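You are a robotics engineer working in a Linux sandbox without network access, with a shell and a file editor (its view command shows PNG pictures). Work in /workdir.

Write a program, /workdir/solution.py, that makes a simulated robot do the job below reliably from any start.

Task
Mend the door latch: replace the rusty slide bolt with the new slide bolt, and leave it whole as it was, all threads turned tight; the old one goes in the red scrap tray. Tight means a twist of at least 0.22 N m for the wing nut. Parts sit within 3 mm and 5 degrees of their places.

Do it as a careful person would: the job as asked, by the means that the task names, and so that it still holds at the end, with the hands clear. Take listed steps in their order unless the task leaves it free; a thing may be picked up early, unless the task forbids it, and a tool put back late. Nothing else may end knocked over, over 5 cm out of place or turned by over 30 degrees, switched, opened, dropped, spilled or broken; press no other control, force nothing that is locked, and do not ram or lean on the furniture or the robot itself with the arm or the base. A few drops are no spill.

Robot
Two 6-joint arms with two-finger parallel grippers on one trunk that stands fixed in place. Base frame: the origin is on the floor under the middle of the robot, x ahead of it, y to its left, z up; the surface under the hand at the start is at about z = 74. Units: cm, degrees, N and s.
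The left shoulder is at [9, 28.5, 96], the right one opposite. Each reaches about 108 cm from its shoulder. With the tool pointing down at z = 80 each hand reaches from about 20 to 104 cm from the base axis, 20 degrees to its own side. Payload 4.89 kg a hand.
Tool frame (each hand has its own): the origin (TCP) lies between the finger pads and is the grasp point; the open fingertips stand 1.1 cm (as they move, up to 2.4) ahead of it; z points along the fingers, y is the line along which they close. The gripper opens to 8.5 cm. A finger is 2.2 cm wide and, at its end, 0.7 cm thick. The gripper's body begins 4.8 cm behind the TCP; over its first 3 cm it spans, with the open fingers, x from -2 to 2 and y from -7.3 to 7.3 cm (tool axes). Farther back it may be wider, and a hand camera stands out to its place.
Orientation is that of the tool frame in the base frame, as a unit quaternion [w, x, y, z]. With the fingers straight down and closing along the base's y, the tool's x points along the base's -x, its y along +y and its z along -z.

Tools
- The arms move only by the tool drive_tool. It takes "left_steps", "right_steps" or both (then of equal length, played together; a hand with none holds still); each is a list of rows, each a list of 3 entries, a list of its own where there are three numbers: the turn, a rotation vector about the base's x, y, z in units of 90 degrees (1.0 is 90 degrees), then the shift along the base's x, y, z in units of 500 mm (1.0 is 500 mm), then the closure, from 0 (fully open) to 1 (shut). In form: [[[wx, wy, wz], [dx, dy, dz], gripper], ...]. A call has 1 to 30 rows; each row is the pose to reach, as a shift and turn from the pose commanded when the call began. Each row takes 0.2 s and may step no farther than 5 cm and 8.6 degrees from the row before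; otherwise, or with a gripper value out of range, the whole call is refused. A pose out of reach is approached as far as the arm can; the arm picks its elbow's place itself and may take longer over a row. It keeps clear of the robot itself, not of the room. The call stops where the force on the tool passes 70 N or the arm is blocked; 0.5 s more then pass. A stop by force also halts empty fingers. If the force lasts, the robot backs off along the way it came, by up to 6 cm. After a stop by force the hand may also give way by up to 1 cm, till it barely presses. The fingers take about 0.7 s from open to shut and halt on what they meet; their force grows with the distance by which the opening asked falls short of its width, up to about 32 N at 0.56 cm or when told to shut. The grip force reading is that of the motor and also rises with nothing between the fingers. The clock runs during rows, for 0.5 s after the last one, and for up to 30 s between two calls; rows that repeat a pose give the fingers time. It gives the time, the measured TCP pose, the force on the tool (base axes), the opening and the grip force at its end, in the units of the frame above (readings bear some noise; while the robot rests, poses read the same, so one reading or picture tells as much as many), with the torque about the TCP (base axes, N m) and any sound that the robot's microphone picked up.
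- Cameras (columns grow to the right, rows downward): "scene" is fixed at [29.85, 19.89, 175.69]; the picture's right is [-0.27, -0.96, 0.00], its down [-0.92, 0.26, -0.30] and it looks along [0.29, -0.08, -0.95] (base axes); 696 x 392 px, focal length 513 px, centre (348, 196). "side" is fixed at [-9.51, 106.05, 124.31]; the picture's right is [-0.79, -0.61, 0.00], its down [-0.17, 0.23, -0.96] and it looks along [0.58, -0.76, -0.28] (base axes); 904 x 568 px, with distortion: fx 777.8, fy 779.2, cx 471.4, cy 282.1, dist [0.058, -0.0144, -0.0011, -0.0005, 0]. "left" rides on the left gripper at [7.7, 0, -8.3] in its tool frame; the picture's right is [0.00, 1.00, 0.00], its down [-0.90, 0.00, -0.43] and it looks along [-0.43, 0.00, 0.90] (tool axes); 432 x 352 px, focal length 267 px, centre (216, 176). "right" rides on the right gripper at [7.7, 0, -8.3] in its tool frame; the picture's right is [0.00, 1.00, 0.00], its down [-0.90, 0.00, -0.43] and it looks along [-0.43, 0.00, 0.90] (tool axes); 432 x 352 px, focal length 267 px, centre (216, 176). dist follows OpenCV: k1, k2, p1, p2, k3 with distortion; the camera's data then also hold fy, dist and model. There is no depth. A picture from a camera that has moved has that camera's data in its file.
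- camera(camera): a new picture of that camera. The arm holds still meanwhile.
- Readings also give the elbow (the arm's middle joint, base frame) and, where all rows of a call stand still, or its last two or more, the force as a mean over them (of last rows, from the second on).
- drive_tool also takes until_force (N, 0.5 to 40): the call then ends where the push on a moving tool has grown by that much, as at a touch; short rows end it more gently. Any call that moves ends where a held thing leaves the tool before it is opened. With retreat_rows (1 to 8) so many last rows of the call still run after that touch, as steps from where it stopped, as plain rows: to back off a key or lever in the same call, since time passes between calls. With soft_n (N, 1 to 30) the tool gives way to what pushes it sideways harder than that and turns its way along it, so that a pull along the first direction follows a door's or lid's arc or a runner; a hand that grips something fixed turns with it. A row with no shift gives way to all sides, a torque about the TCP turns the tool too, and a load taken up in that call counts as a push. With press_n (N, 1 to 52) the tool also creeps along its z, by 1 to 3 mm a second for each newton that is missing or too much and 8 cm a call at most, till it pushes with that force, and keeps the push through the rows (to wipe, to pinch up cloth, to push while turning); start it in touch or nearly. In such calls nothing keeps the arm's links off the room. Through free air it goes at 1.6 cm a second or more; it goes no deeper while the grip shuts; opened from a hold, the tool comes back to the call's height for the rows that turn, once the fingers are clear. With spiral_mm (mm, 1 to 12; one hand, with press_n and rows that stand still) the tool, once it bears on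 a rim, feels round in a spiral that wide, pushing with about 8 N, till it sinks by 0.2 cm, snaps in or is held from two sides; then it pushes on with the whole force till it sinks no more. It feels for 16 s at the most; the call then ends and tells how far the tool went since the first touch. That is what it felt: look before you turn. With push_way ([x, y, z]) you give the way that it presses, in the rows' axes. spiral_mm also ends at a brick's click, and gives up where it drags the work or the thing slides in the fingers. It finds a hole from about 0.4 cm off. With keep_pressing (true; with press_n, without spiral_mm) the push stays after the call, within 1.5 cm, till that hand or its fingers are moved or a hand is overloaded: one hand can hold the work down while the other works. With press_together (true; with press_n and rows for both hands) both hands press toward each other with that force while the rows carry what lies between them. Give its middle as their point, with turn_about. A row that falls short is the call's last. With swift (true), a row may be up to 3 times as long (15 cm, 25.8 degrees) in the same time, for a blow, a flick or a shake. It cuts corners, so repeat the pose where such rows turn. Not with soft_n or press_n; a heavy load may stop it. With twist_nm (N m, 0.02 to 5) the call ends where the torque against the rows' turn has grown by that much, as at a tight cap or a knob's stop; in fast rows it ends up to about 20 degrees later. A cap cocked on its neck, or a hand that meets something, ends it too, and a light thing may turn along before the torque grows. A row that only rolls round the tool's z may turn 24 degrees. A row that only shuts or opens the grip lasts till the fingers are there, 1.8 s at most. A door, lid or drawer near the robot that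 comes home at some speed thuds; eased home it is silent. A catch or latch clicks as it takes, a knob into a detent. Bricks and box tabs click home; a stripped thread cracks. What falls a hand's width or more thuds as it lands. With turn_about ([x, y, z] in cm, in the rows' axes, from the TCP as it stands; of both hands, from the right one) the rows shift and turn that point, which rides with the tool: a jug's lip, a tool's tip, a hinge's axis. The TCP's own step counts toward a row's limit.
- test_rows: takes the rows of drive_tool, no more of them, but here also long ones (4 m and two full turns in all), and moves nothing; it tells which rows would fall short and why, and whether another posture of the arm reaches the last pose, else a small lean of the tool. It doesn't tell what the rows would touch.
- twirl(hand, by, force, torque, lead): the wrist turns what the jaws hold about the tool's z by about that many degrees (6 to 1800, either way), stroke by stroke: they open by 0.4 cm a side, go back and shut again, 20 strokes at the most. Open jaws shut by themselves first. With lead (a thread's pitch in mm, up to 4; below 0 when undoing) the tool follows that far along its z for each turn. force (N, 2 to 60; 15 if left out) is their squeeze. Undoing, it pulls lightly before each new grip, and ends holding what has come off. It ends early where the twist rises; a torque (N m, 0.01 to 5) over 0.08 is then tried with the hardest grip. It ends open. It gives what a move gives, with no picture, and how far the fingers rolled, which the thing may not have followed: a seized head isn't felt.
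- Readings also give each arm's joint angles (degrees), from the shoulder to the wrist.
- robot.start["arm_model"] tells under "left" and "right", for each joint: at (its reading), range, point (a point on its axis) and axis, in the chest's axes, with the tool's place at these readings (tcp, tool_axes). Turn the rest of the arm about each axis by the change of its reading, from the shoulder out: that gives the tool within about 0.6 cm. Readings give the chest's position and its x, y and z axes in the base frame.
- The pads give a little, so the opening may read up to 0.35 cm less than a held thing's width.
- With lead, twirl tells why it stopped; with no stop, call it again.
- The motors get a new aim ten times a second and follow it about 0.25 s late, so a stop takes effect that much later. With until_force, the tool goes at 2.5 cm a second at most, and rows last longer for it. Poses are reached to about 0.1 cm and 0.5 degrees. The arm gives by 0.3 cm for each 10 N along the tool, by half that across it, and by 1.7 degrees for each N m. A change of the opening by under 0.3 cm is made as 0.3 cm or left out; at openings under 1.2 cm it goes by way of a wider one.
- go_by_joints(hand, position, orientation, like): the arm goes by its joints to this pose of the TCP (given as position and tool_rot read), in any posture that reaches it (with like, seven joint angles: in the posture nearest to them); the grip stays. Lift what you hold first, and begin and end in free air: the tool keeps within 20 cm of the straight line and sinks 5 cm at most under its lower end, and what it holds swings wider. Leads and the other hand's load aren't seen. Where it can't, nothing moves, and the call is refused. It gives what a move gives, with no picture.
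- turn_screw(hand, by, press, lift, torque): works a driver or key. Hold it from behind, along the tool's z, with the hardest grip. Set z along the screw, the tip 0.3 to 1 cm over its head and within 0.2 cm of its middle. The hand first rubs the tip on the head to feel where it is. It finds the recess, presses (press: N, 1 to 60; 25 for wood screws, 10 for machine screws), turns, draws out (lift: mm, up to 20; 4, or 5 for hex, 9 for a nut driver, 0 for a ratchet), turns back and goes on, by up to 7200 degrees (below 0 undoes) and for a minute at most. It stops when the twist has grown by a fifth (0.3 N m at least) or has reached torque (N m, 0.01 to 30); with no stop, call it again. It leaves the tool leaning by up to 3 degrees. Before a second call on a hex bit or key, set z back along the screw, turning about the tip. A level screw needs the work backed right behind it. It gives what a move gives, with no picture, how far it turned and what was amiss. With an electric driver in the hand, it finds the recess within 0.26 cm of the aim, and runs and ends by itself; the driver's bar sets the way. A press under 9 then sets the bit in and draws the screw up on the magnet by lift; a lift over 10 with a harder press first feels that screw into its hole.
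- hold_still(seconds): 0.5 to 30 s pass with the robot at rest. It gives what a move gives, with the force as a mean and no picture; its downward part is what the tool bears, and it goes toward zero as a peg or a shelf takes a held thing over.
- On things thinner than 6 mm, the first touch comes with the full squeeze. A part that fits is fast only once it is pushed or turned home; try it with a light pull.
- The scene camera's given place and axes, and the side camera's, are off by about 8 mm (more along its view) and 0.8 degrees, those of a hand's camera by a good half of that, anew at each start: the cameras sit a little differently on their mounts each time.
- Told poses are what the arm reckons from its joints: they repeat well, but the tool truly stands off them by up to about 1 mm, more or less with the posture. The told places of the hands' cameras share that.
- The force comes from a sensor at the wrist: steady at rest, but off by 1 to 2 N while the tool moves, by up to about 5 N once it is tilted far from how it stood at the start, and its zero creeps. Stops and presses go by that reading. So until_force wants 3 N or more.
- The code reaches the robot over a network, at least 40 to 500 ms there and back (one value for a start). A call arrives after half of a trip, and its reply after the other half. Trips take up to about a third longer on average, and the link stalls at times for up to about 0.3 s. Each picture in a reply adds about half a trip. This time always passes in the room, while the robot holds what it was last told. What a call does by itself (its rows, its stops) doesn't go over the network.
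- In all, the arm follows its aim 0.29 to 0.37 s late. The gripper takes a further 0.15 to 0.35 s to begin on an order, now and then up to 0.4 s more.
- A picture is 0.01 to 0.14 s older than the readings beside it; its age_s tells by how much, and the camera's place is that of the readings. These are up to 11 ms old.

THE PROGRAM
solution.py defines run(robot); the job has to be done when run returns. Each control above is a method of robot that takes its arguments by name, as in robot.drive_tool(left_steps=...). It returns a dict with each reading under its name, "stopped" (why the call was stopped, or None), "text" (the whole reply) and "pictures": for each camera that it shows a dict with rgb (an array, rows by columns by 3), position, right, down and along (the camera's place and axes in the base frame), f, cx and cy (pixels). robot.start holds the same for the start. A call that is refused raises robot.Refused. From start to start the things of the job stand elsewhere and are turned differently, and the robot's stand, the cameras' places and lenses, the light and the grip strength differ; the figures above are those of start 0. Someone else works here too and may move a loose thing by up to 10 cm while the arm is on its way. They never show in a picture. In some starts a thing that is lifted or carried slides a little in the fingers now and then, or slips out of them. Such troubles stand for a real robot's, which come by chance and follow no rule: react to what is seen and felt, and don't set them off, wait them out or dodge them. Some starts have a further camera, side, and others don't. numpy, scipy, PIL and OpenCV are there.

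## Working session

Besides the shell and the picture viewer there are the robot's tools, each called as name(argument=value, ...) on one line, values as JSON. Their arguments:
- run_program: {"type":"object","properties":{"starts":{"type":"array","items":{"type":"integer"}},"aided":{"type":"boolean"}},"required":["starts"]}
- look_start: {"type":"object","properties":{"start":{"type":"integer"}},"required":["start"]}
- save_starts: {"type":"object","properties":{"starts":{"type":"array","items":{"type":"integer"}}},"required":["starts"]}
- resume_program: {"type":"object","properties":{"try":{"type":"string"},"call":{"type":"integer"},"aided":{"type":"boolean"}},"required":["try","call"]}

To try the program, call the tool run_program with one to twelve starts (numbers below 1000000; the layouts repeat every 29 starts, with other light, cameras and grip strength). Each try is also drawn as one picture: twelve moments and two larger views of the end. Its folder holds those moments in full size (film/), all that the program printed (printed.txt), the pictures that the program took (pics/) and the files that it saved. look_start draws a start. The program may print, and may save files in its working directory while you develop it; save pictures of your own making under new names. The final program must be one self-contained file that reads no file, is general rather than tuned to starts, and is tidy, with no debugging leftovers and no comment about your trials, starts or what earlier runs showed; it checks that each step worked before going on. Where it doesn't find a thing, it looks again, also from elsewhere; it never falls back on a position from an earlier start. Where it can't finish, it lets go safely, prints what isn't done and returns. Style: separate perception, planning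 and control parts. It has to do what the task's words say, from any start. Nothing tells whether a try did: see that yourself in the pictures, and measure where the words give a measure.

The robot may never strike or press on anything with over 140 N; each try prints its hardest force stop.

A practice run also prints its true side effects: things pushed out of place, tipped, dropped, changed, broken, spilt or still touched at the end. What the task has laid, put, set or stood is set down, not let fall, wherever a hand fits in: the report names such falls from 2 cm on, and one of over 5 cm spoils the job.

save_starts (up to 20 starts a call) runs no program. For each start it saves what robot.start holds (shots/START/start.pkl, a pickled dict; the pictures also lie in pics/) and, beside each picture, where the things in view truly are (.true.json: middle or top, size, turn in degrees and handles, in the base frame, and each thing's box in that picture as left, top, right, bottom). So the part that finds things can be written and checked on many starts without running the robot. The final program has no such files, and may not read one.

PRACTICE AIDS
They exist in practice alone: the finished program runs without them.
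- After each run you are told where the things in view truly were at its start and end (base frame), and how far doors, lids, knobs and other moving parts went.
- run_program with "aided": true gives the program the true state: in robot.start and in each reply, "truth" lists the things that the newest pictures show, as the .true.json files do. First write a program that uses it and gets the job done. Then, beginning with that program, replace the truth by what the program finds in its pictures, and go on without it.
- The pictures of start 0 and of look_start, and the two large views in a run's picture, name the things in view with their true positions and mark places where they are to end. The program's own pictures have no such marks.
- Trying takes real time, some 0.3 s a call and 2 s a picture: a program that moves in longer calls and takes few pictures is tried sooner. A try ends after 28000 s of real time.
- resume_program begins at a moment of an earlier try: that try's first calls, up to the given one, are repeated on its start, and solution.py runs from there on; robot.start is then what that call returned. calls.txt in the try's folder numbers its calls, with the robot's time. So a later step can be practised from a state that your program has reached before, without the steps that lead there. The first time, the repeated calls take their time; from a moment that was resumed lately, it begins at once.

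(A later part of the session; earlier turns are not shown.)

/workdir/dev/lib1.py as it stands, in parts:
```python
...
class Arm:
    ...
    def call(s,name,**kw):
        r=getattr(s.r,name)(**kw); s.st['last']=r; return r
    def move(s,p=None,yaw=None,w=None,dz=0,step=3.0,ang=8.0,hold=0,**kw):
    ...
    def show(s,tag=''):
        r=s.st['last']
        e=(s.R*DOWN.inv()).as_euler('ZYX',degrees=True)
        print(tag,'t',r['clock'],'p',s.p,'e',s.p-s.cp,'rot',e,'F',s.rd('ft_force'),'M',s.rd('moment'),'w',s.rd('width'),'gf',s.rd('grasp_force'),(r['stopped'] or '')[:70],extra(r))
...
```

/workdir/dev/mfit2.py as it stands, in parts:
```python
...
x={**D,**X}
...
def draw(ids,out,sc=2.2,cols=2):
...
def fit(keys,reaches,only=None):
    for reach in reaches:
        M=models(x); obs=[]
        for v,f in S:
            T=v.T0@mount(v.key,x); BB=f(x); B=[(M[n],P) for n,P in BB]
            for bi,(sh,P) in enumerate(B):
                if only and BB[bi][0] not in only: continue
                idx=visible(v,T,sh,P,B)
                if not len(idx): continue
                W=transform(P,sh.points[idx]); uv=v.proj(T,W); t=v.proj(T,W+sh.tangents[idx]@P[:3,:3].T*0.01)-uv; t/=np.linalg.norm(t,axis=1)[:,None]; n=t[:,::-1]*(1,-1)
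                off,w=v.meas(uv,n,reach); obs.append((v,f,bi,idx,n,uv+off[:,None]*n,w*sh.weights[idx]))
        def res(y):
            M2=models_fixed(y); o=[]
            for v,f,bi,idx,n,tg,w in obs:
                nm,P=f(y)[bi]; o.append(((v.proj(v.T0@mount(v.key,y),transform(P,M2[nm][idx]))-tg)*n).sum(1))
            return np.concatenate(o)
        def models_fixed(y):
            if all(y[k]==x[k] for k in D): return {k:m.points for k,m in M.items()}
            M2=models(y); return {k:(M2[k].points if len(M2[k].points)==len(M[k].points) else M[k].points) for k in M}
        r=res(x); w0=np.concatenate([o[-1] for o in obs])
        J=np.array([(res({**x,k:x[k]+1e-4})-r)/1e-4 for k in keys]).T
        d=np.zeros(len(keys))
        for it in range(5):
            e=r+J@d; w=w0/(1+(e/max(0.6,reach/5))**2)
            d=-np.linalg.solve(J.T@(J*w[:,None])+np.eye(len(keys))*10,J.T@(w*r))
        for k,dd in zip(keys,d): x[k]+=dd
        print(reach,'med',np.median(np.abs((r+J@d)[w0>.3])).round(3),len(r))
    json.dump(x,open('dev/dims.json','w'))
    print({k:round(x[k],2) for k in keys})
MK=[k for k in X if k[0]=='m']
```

View /workdir/v/a.png

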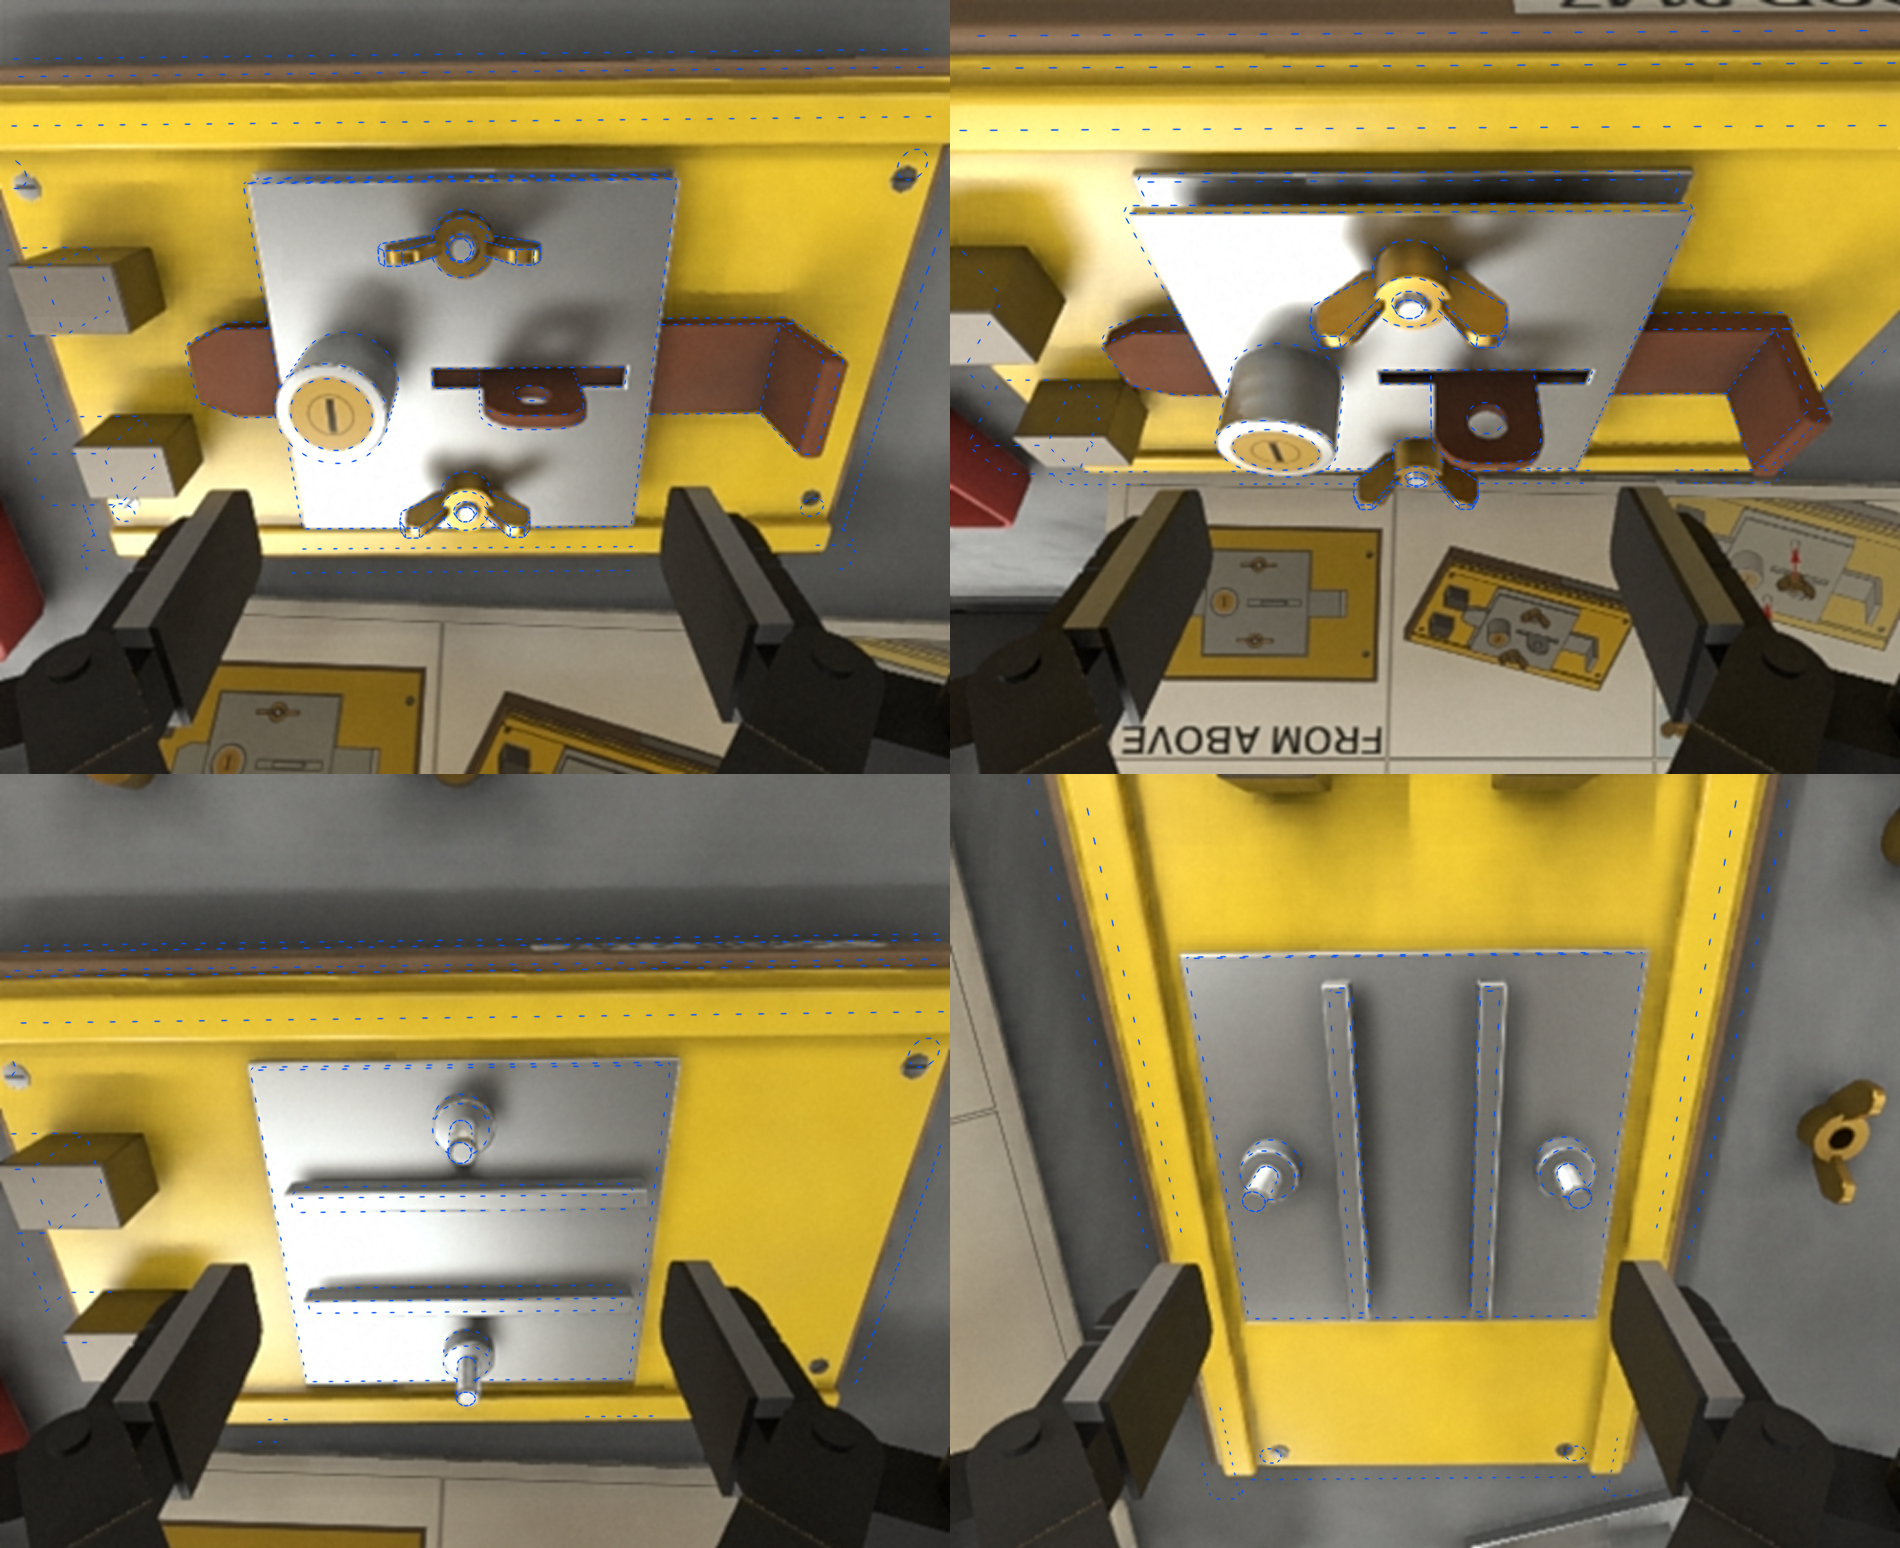

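```bash
cd /workdir; cat > /tmp/t.py <<'E'
exec(open('dev/mfit2.py').read())
x.update(wx=8.6,wy=14.6,px=8.1,py=14.2,r0=7.0,r1=8.1,ry=14.2,k0=2.0,k1=4.0,ky0=-13.0,ky1=-10.2,kz=4.6,scx=5.9,scy=12.9,c0=1.68,c1=2.28,cy=5.3)
PK=['nbx','nby','nba','cvx','cvy','cva']
fit(['wx','wy','px','py','r0','r1','ry','rz','k0','k1','ky0','ky1','kz','scx','scy'],[8,6,5,4],only=['base'])
fit(MK+PK+[k for k in D if k not in('sz','bz','lh','cH','bl','wtop','w2')]+['by'],[4,3,3,2.5,2,2])
print({k:float(round(x[k],2)) for k in x})
draw([0,9,15,16],'v/a.png')
E
sed -i 's/    print({k:round(x\[k\],2) for k in keys})//' dev/mfit2.py; time python /tmp/t.py
```

```text
8 med 0.677 6364
6 med 0.593 6115
5 med 0.559 6148
4 med 0.53 6150
4 med 0.518 13095
3 med 0.47 13031
3 med 0.452 13177
2.5 med 0.426 13325
2 med 0.413 13440
2 med 0.411 13477
{'wx': 8.56, 'wy': 14.16, 'wz': 2.22, 'px': 8.05, 'py': 14.08, 'pz': 2.32, 'r0': 6.86, 'r1': 8.11, 'ry': 14.07, 'rz': 2.75, 'bx': 6.25, 'bz': 2.6, 'c0': 1.72, 'c1': 2.4, 'cy': 5.36, 'cz': 3.34, 'sr': 0.86, 'sz': 3.4, 'tr': 0.35, 'tz': 5.01, 'k0': 1.95, 'k1': 3.99, 'ky0': -12.71, 'ky1': -9.8, 'kz': 4.59, 'scx': 5.82, 'scy': 13.19, 'scr': 0.35, 'ch': 6.04, 'ct': 0.29, 'cr': 1.58, 'cH': 2.7, 'cy0': -3.75, 'gr': 1.2, 'slx': 0.35, 'sl0': -1.0, 'sl1': 5.14, 'hr': 0.46, 'bw': 1.6, 'bt': 0.6, 'nw': 0.98, 'nl': 1.16, 'bl': 9.75, 'tt': 0.48, 'th': 3.2, 'l0': -0.14, 'l1': 2.82, 'lt': 0.2, 'lh': 4.0, 'lr': 0.92, 'hz': 2.72, 'lhr': 0.57, 'hub': 0.83, 'hub2': 0.84, 'hh': 1.06, 'bore': 0.34, 'wt': 0.16, 'w0': 0.12, 'w1': 1.2, 'w2': 2.1, 'wtop': 2.2, 'wy1': 1.35, 'wy2': 1.74, 'wz2': 1.52, 'win': 0.5, 'by': 0.77, 'mAx': 0.4, 'mAy': 0.01, 'mAz': -0.59, 'mAa': 0.08, 'mAb': -0.06, 'mAc': -0.05, 'nbx': 57.76, 'nby': 30.54, 'nba': -13.88, 'cvx': 41.5, 'cvy': 10.39, 'cva': -0.02}
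real	0m18.672s
user	0m19.450s
sys	0m0.132s
```

View /workdir/v/a.png

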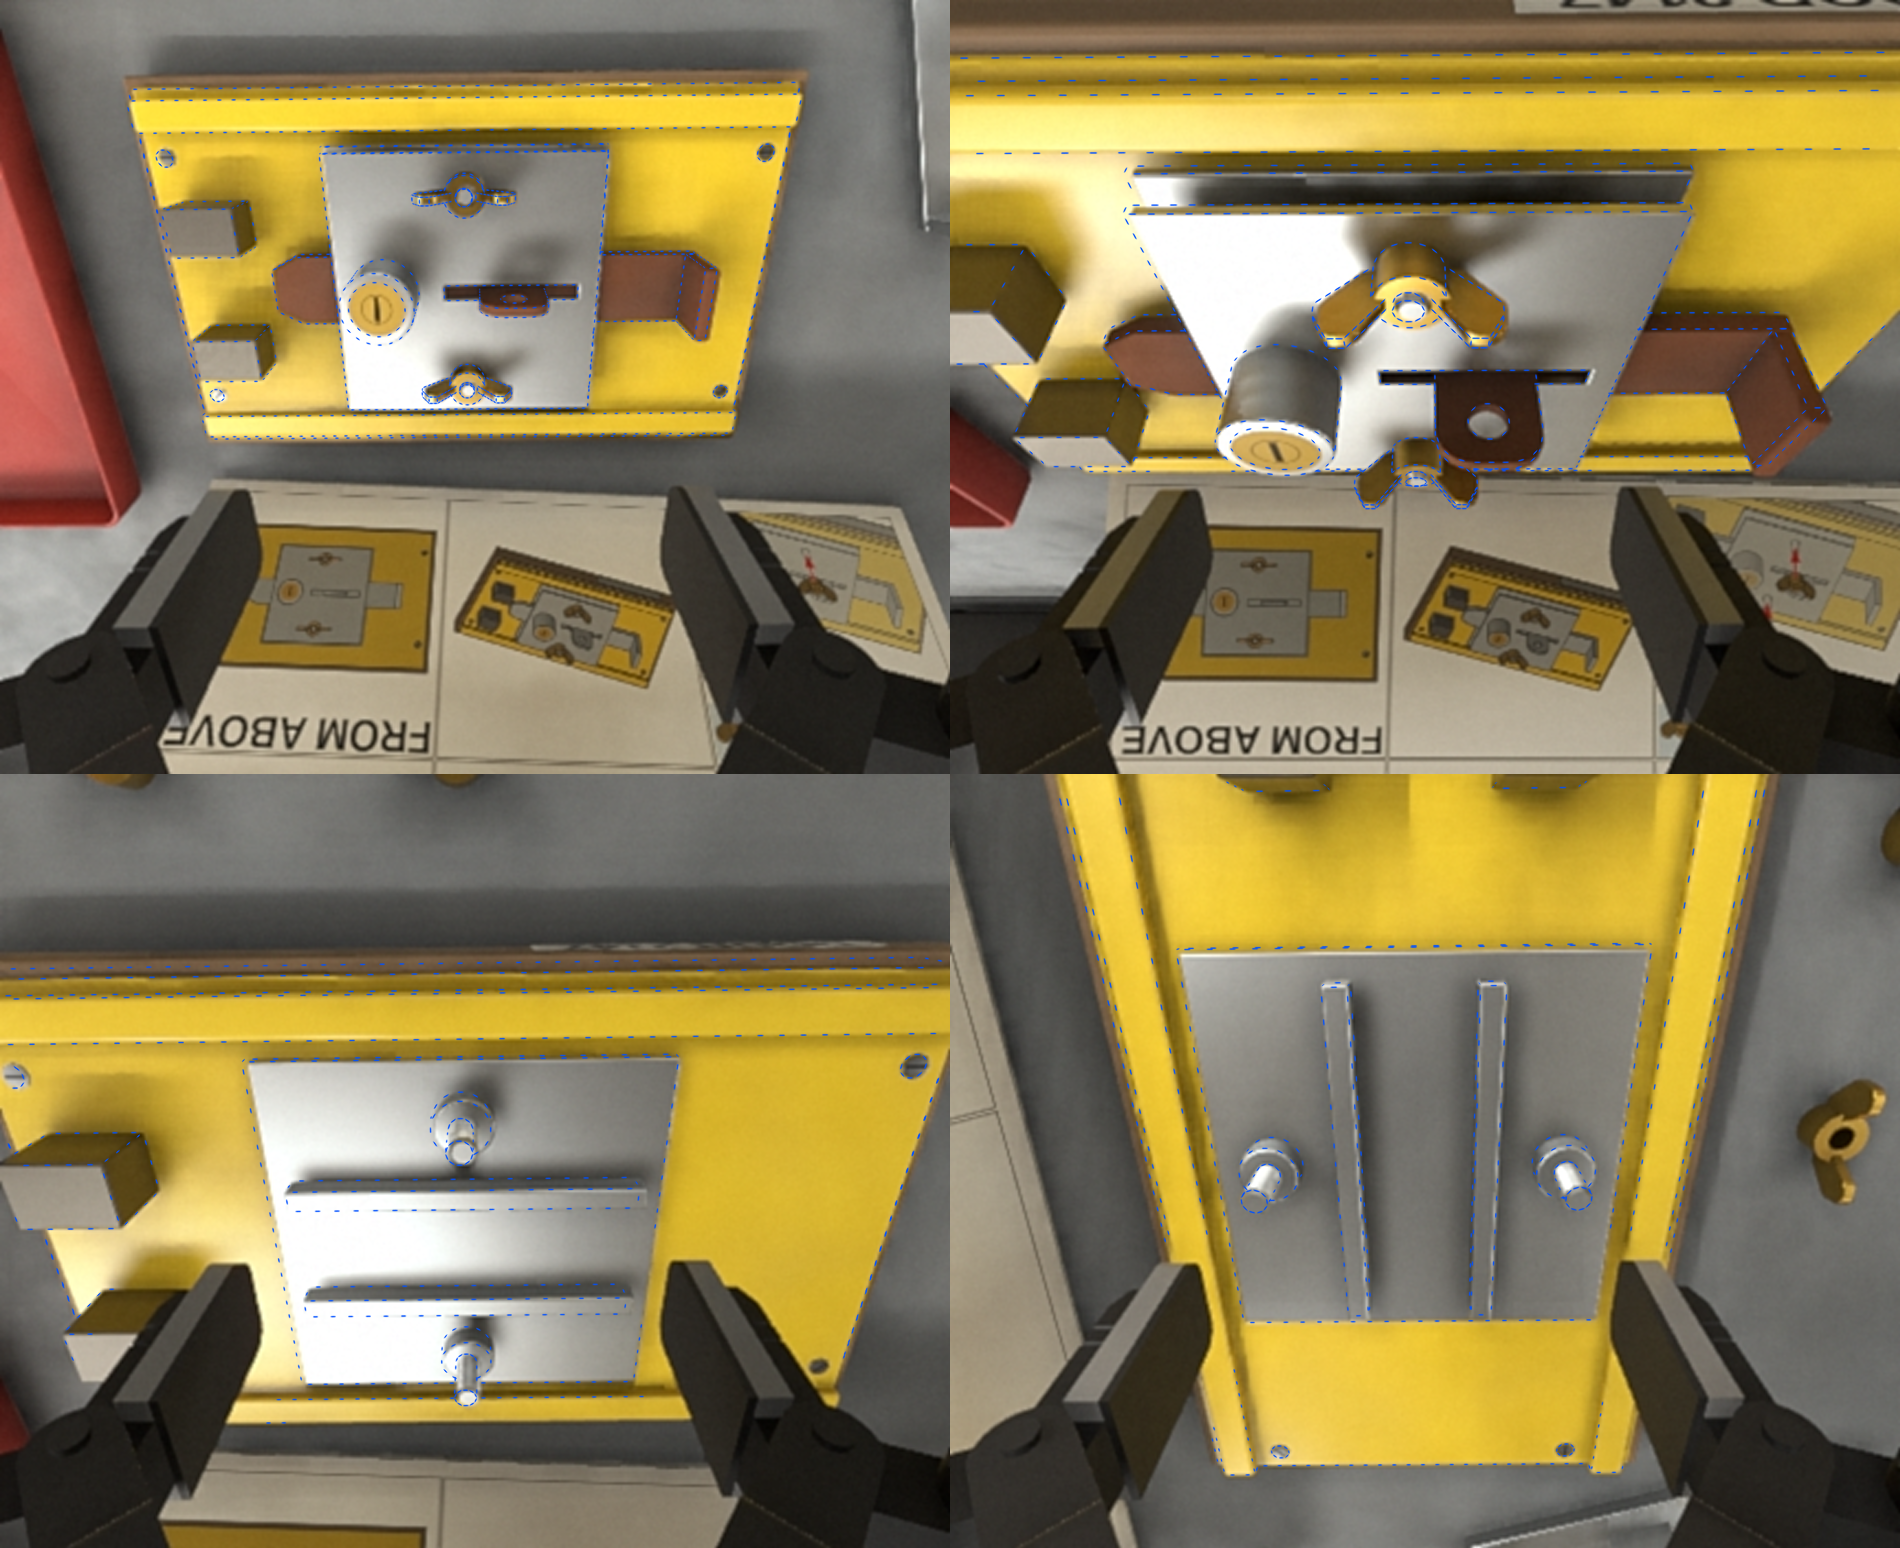

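```bash
cd /workdir; cp dev/lib1.py solution.py; cat >> solution.py <<'E'
def run(robot):
    st={'last':robot.start}
    L=Arm(robot,'left',st)
    r=robot.test_rows(left_steps=[[[0,0,0],[0.1,0,-0.3],0]]); print({k:v for k,v in r.items()})
    r=robot.test_rows(left_steps=[[[0,0,0],[0.1,0,-0.3],0],[[0,0,0],[0.5,-1.2,-0.5],0]]); print({k:v for k,v in r.items()})
    r=robot.test_rows(left_steps=[[[0,0,1.9],[0.1,0,-0.3],0]]); print({k:v for k,v in r.items()})
    L.move([50,10,85],0); L.show('at')
    for i in range(3): L.call('hold_still',seconds=0.5); L.show('still')
    for i in range(3): L.move(); L.show('null')
    for i in range(5): L.move(L.cp+[0.02,0,0]); L.show('x.02')
    for i in range(4): L.move(L.cp+[0,-0.05,0]); L.show('y.05')
    for i in range(4): L.move(yaw=L.cyaw+0.2); L.show('yaw')
    for i in range(5): L.move(dz=-1); L.show('z1')
    L.move(w=0,hold=2)
    r=L.move(dz=-5,step=0.3,until_force=3); L.show('touch'); print(r['stopped']); print(r['text'][:600]); print([k for k in r])
    L.call('hold_still',seconds=0.5); L.show('still')
    L.move(); L.show('null')
    L.move(dz=1); L.show('up')
    r=L.move(dz=-2,step=0.1,until_force=3); L.show('touch')
    L.move(dz=1); L.show('up')
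    print(robot.start['arm_model']['left'])
E
```

```text
(no output)
```

run_program(starts=[0])

```text
start 0: the program ran to its end; ended at 43 s after 35 calls; force stops 0; side effects: none; picture: runs/011_start0/film.png
truly, at the start (base frame, cm): new slide bolt middle [57.8, 30.5, 76.0], turned -159.0 degrees; latch cover middle [69.5, 10.0, 78.7], turned -90.0 degrees; wing nut middle [65.1, 10.0, 78.8], turned -90.0 degrees; wing nut middle [73.9, 10.0, 78.8], turned -90.0 degrees; rusty slide bolt middle [69.5, 10.8, 78.6], turned -90.0 degrees; red scrap tray top [70.5, -17.5, 74.4], turned -90.0 degrees; red scrap tray middle [70.5, -17.5, 75.5], turned -90.0 degrees
truly, at the end (base frame, cm): new slide bolt middle [57.8, 30.5, 76.0], turned -159.0 degrees; latch cover middle [69.5, 10.0, 78.7], turned -90.0 degrees; wing nut middle [65.1, 10.0, 78.8], turned -90.0 degrees; wing nut middle [73.9, 10.0, 78.8], turned -90.0 degrees; rusty slide bolt middle [69.5, 10.8, 78.6], turned -90.0 degrees; red scrap tray top [70.5, -17.5, 74.4], turned -90.0 degrees; red scrap tray middle [70.5, -17.5, 75.5], turned -90.0 degrees; leaflet middle [92.7, 14.8, 87.3], turned -93.0 degrees
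commanded pose now lies on the row's line, as far along as the tool got
clock: 35.4
left_position: [50.09, 9.81, 76.37]
left_tool_rot: [0.0, -0.006, 1.0, 0.0]
left_ft_force: [0.3, -0.7, 1.0]
left_moment: [0.05, 0.02, 0.0]
left_width: 0.0
left_grasp_force: 25.4
left_joint angles: [21.9, 29.5, 0.0, 116.3, 145.8, 90.0, 22.7]
left_elbow: [25.2, 33.5, 133.01]
right_position: [63.67, -13.9, 105.39]
right_tool_rot: [0.0, 0.0, 1.0, 0.0]
right_ft_force: [0.3, 0.1, -0.2]
right_moment: [-0.02, 0.06, -0.01]
right_width: 8.52
right_grasp_force: 0.0
right_joint angles: [13.9, 19.4, 0.0, 80.2, 99.5, 90.0, 13.9]
right_elbow: [19.5, -37.9, 136.09]
left joints allow a turn about th
['stopped', 'text', 'clock', 'left_position', 'left_tool_rot', 'left_ft_force', 'left_moment', 'left_width', 'left_grasp_force', 'left_joint angles', 'left_elbow', 'right_position', 'right_tool_rot', 'right_ft_force', 'right_moment', 'right_width', 'right_grasp_force', 'right_joint angles', 'right_elbow', "left joints allow a turn about the tool's z of", 'chest position', 'chest axes', 'stopped in row 15 (left hand)', 'pictures']
still t 36.6 p [50.09  9.81 76.37] e [0. 0. 0.] rot [0.69 0.   0.  ] F [0.2, -0.3, 0.7] M [0.03, 0.03, 0.0] w 0.0 gf 26.2  
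null t 37.7 p [50.09  9.81 76.37] e [0. 0. 0.] rot [0.69 0.   0.  ] F [0.1, -0.4, 0.4] M [0.03, 0.02, 0.0] w 0.0 gf 25.5  
up t 38.7 p [50.1   9.79 77.36] e [ 0.01 -0.02 -0.01] rot [0.69 0.   0.  ] F [0.5, 0.0, 0.0] M [-0.02, 0.09, -0.02] w 0.0 gf 25.7  
touch t 42.0 p [50.1   9.78 76.33] e [0. 0. 0.] rot [0.69 0.   0.  ] F [0.3, 0.3, 1.0] M [-0.04, 0.03, -0.02] w 0.0 gf 25.3 stopped in row 13 (left hand): the force on the tool changed by as muc 
up t 43.0 p [50.09  9.8  77.28] e [-0.01  0.02 -0.05] rot [0.69 0.   0.  ] F [0.4, 0.2, 0.1] M [-0.03, 0.05, -0.02] w 0.0 gf 25.6  
{'at': [-12.63, 7.18, 0.0, 94.33, 101.47, 90.01, -12.61], 'range': [[-170.0, 170.0], [-95.0, 112.0], [0.0, 0.0], [2.0, 164.0], [-66.0, 273.0], [-170.0, 170.0], [-175.0, 175.0]], 'point': [[6.0, 42.0, 0.0], [9.02, 28.53, 0.0], [9.02, 28.53, 0.0], [11.34, 42.48, 42.17], [48.82, 50.88, 34.34], [51.6, 38.48, 34.34], [61.35, 40.67, 24.33]], 'axis': [[0.0, 0.0, -1.0], [-0.2186, 0.9758, 0.0], [0.0, 0.0, 0.0], [-0.2186, 0.9758, 0.0], [0.2186, -0.9758, 0.0], [0.9758, 0.2186, -0.0008], [0.0008, -0.0001, 1.0]], 'slides': [False, False, False, False, False, False, False], 'tcp': [61.34, 40.67, 10.13], 'tool_axes': [[-1.0, -0.0003, 0.0008], [-0.0003, 1.0, 0.0001], [-0.0008, 0.0001, -1.0]]}
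```

```bash
cd /workdir; sed -e 's/ F \[.*//' runs/011_start0/printed.txt | cut -c1-700 | head -34; grep -h "^tight\|^do1[01]" runs/010_start14/printed.txt | cut -c1-330 | head -12
```

```text
{'stopped': None, 'text': 'every row is in reach', 'every row is in reach': '', 'pictures': {}}
{'stopped': None, 'text': 'left hand would fall short: row 2 (row 2: joint 3 at its end (1 is at the shoulder); short by 11.2 cm and 0.0 degrees; no clear posture reaches the last pose from here)', 'left hand would fall short': 'row 2 (row 2: joint 3 at its end (1 is at the shoulder); short by 11.2 cm and 0.0 degrees; no clear posture reaches the last pose from here)', 'pictures': {}}
{'stopped': None, 'text': 'every row is in reach', 'every row is in reach': '', 'pictures': {}}
at t 4.0 p [50.02  9.93 84.96] e [ 0.02 -0.07 -0.04] rot [0.   0.   0.23]
still t 5.2 p [50.04  9.98 85.  ] e [ 0.04 -0.02  0.  ] rot [0. 0. 0.]
still t 6.5 p [50.04  9.98 85.  ] e [ 0.04 -0.02  0.  ] rot [0. 0. 0.]
still t 7.7 p [50.04  9.98 85.  ] e [ 0.04 -0.02  0.  ] rot [0. 0. 0.]
null t 8.7 p [50.04  9.98 85.  ] e [ 0.04 -0.02  0.  ] rot [0. 0. 0.]
null t 9.7 p [50.04  9.98 85.  ] e [ 0.04 -0.02  0.  ] rot [0. 0. 0.]
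null t 10.7 p [50.04  9.98 85.  ] e [ 0.04 -0.02  0.  ] rot [0. 0. 0.]
x.02 t 11.8 p [50.04  9.98 85.  ] e [ 0.02 -0.02  0.  ] rot [0. 0. 0.]
x.02 t 12.8 p [50.04  9.98 85.  ] e [-0.   -0.02  0.  ] rot [0. 0. 0.]
x.02 t 13.9 p [50.04  9.98 85.  ] e [-0.02 -0.02  0.  ] rot [0. 0. 0.]
x.02 t 14.9 p [50.04  9.98 85.  ] e [-0.04 -0.02  0.  ] rot [0. 0. 0.]
x.02 t 15.9 p [50.04  9.98 85.  ] e [-0.06 -0.02  0.  ] rot [0. 0. 0.]
y.05 t 17.0 p [50.11  9.96 84.99] e [ 0.01  0.01 -0.01] rot [0. 0. 0.]
y.05 t 18.0 p [50.09  9.86 84.98] e [-0.01 -0.04 -0.02] rot [0. 0. 0.]
y.05 t 19.0 p [50.09  9.86 84.98] e [-0.01  0.01 -0.02] rot [0. 0. 0.]
y.05 t 20.1 p [50.08  9.75 85.  ] e [-0.02 -0.05  0.  ] rot [0. 0. 0.]
yaw t 21.1 p [50.08  9.76 84.99] e [-0.02 -0.04 -0.01] rot [0. 0. 0.]
yaw t 22.1 p [50.08  9.76 84.99] e [-0.02 -0.04 -0.01] rot [0.46 0.   0.  ]
yaw t 23.1 p [50.08  9.76 84.99] e [-0.02 -0.04 -0.01] rot [0.46 0.   0.  ]
yaw t 24.2 p [50.08  9.75 84.99] e [-0.02 -0.05 -0.01] rot [0.46 0.   0.  ]
z1 t 25.2 p [50.08  9.74 84.05] e [-0.02 -0.06  0.05] rot [0.46 0.   0.  ]
z1 t 26.2 p [50.09  9.75 83.01] e [-0.01 -0.05  0.01] rot [0.46 0.   0.  ]
z1 t 27.3 p [50.1   9.82 82.01] e [-0.    0.02  0.01] rot [0.46 0.   0.  ]
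z1 t 28.3 p [50.1   9.8  81.04] e [-0.    0.    0.04] rot [0.46 0.11 0.  ]
z1 t 29.3 p [50.12  9.81 80.01] e [0.02 0.01 0.01] rot [0.46 0.11 0.  ]
touch t 35.4 p [50.09  9.81 76.37] e [0. 0. 0.] rot [0.69 0.   0.  ]
stopped in row 15 (left hand): the force on the tool changed by as much as was asked; the commanded pose now lies on the row's line, as far along as the tool got
clock: 35.4
left_position: [50.09, 9.81, 76.37]
left_tool_rot: [0.0, -0.006, 1.0, 0.0]
left_ft_force: [0.3, -0.7, 1.0]
do10 t 463.4 p [60.12 -5.09 80.41] e [ 0.01 -0.12 -0.06] rot [-90.16   0.     0.16] F [2.1, -3.7, 1.6] M [0.0, 0.11, 0.1] w 1.68 gf 44.7  
do11 t 468.8 p [60.15 -5.03 80.41] e [ 0.04 -0.06  0.  ] rot [34.08 -0.11 -0.03] F [0.7, -0.5, 1.1] M [0.02, 0.14, -0.24] w 1.68 gf 44.4 stopped in row 17 (right hand): the torque grew by the amount asked; t 
tight t 470.6 p [60.18 -5.01 80.41] e [ 0.07 -0.04  0.  ] rot [33.72  0.03 -0.11] F [0.6, -0.5, 0.4] M [-0.08, -0.06, 0.01] w 1.68 gf 44.9  
tight t 472.3 p [60.18 -5.01 80.41] e [ 0.07 -0.04  0.  ] rot [29.43  0.03 -0.11] F [1.5, -0.4, 0.9] M [0.0, 0.01, -0.05] w 1.65 gf 44.7  
tight t 474.1 p [60.18 -5.01 80.4 ] e [ 0.07 -0.04 -0.01] rot [25.29  0.11  0.03] F [0.2, 0.0, 0.6] M [-0.04, -0.02, -0.03] w 1.65 gf 45.3  
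tight t 475.8 p [60.19 -5.02 80.4 ] e [ 0.08 -0.05 -0.01] rot [21.56  0.11  0.02] F [0.1, -0.5, 1.1] M [0.1, 0.18, -0.07] w 1.61 gf 44.7  
tight t 477.6 p [60.19 -5.02 80.4 ] e [ 0.08 -0.05 -0.01] rot [17.83  0.11  0.02] F [0.6, 0.1, 0.7] M [0.09, 0.06, 0.24] w 1.61 gf 45.0  
tight t 479.3 p [60.17 -5.03 80.4 ] e [ 0.06 -0.06 -0.01] rot [14.25  0.11  0.01] F [1.0, -0.2, 0.9] M [-0.05, 0.02, 0.46] w 1.61 gf 45.0  
do10 t 575.5 p [68.93 -5.05 80.47] e [ 0.04 -0.05  0.03] rot [-89.68  -0.08  -0.24] F [0.4, -0.3, 1.0] M [0.01, 0.09, 0.12] w 1.68 gf 44.9  
do11 t 581.1 p [68.92 -5.03 80.47] e [ 0.03 -0.03  0.  ] rot [38.54 -0.22 -0.08] F [0.2, 0.0, 1.0] M [0.03, 0.06, -0.39] w 1.65 gf 44.8 stopped in row 16 (right hand): the torque grew by the amount asked; t 
tight t 582.9 p [68.92 -5.03 80.47] e [ 0.03 -0.03  0.  ] rot [35.38 -0.22 -0.07] F [1.0, -0.1, 1.0] M [0.17, 0.21, -0.14] w 1.65 gf 45.1  
tight t 584.6 p [68.92 -5.03 80.47] e [ 0.03 -0.03  0.  ] rot [31.69 -0.22 -0.06] F [0.7, 0.1, 0.9] M [-0.02, -0.11, -0.08] w 1.61 gf 45.4  
```

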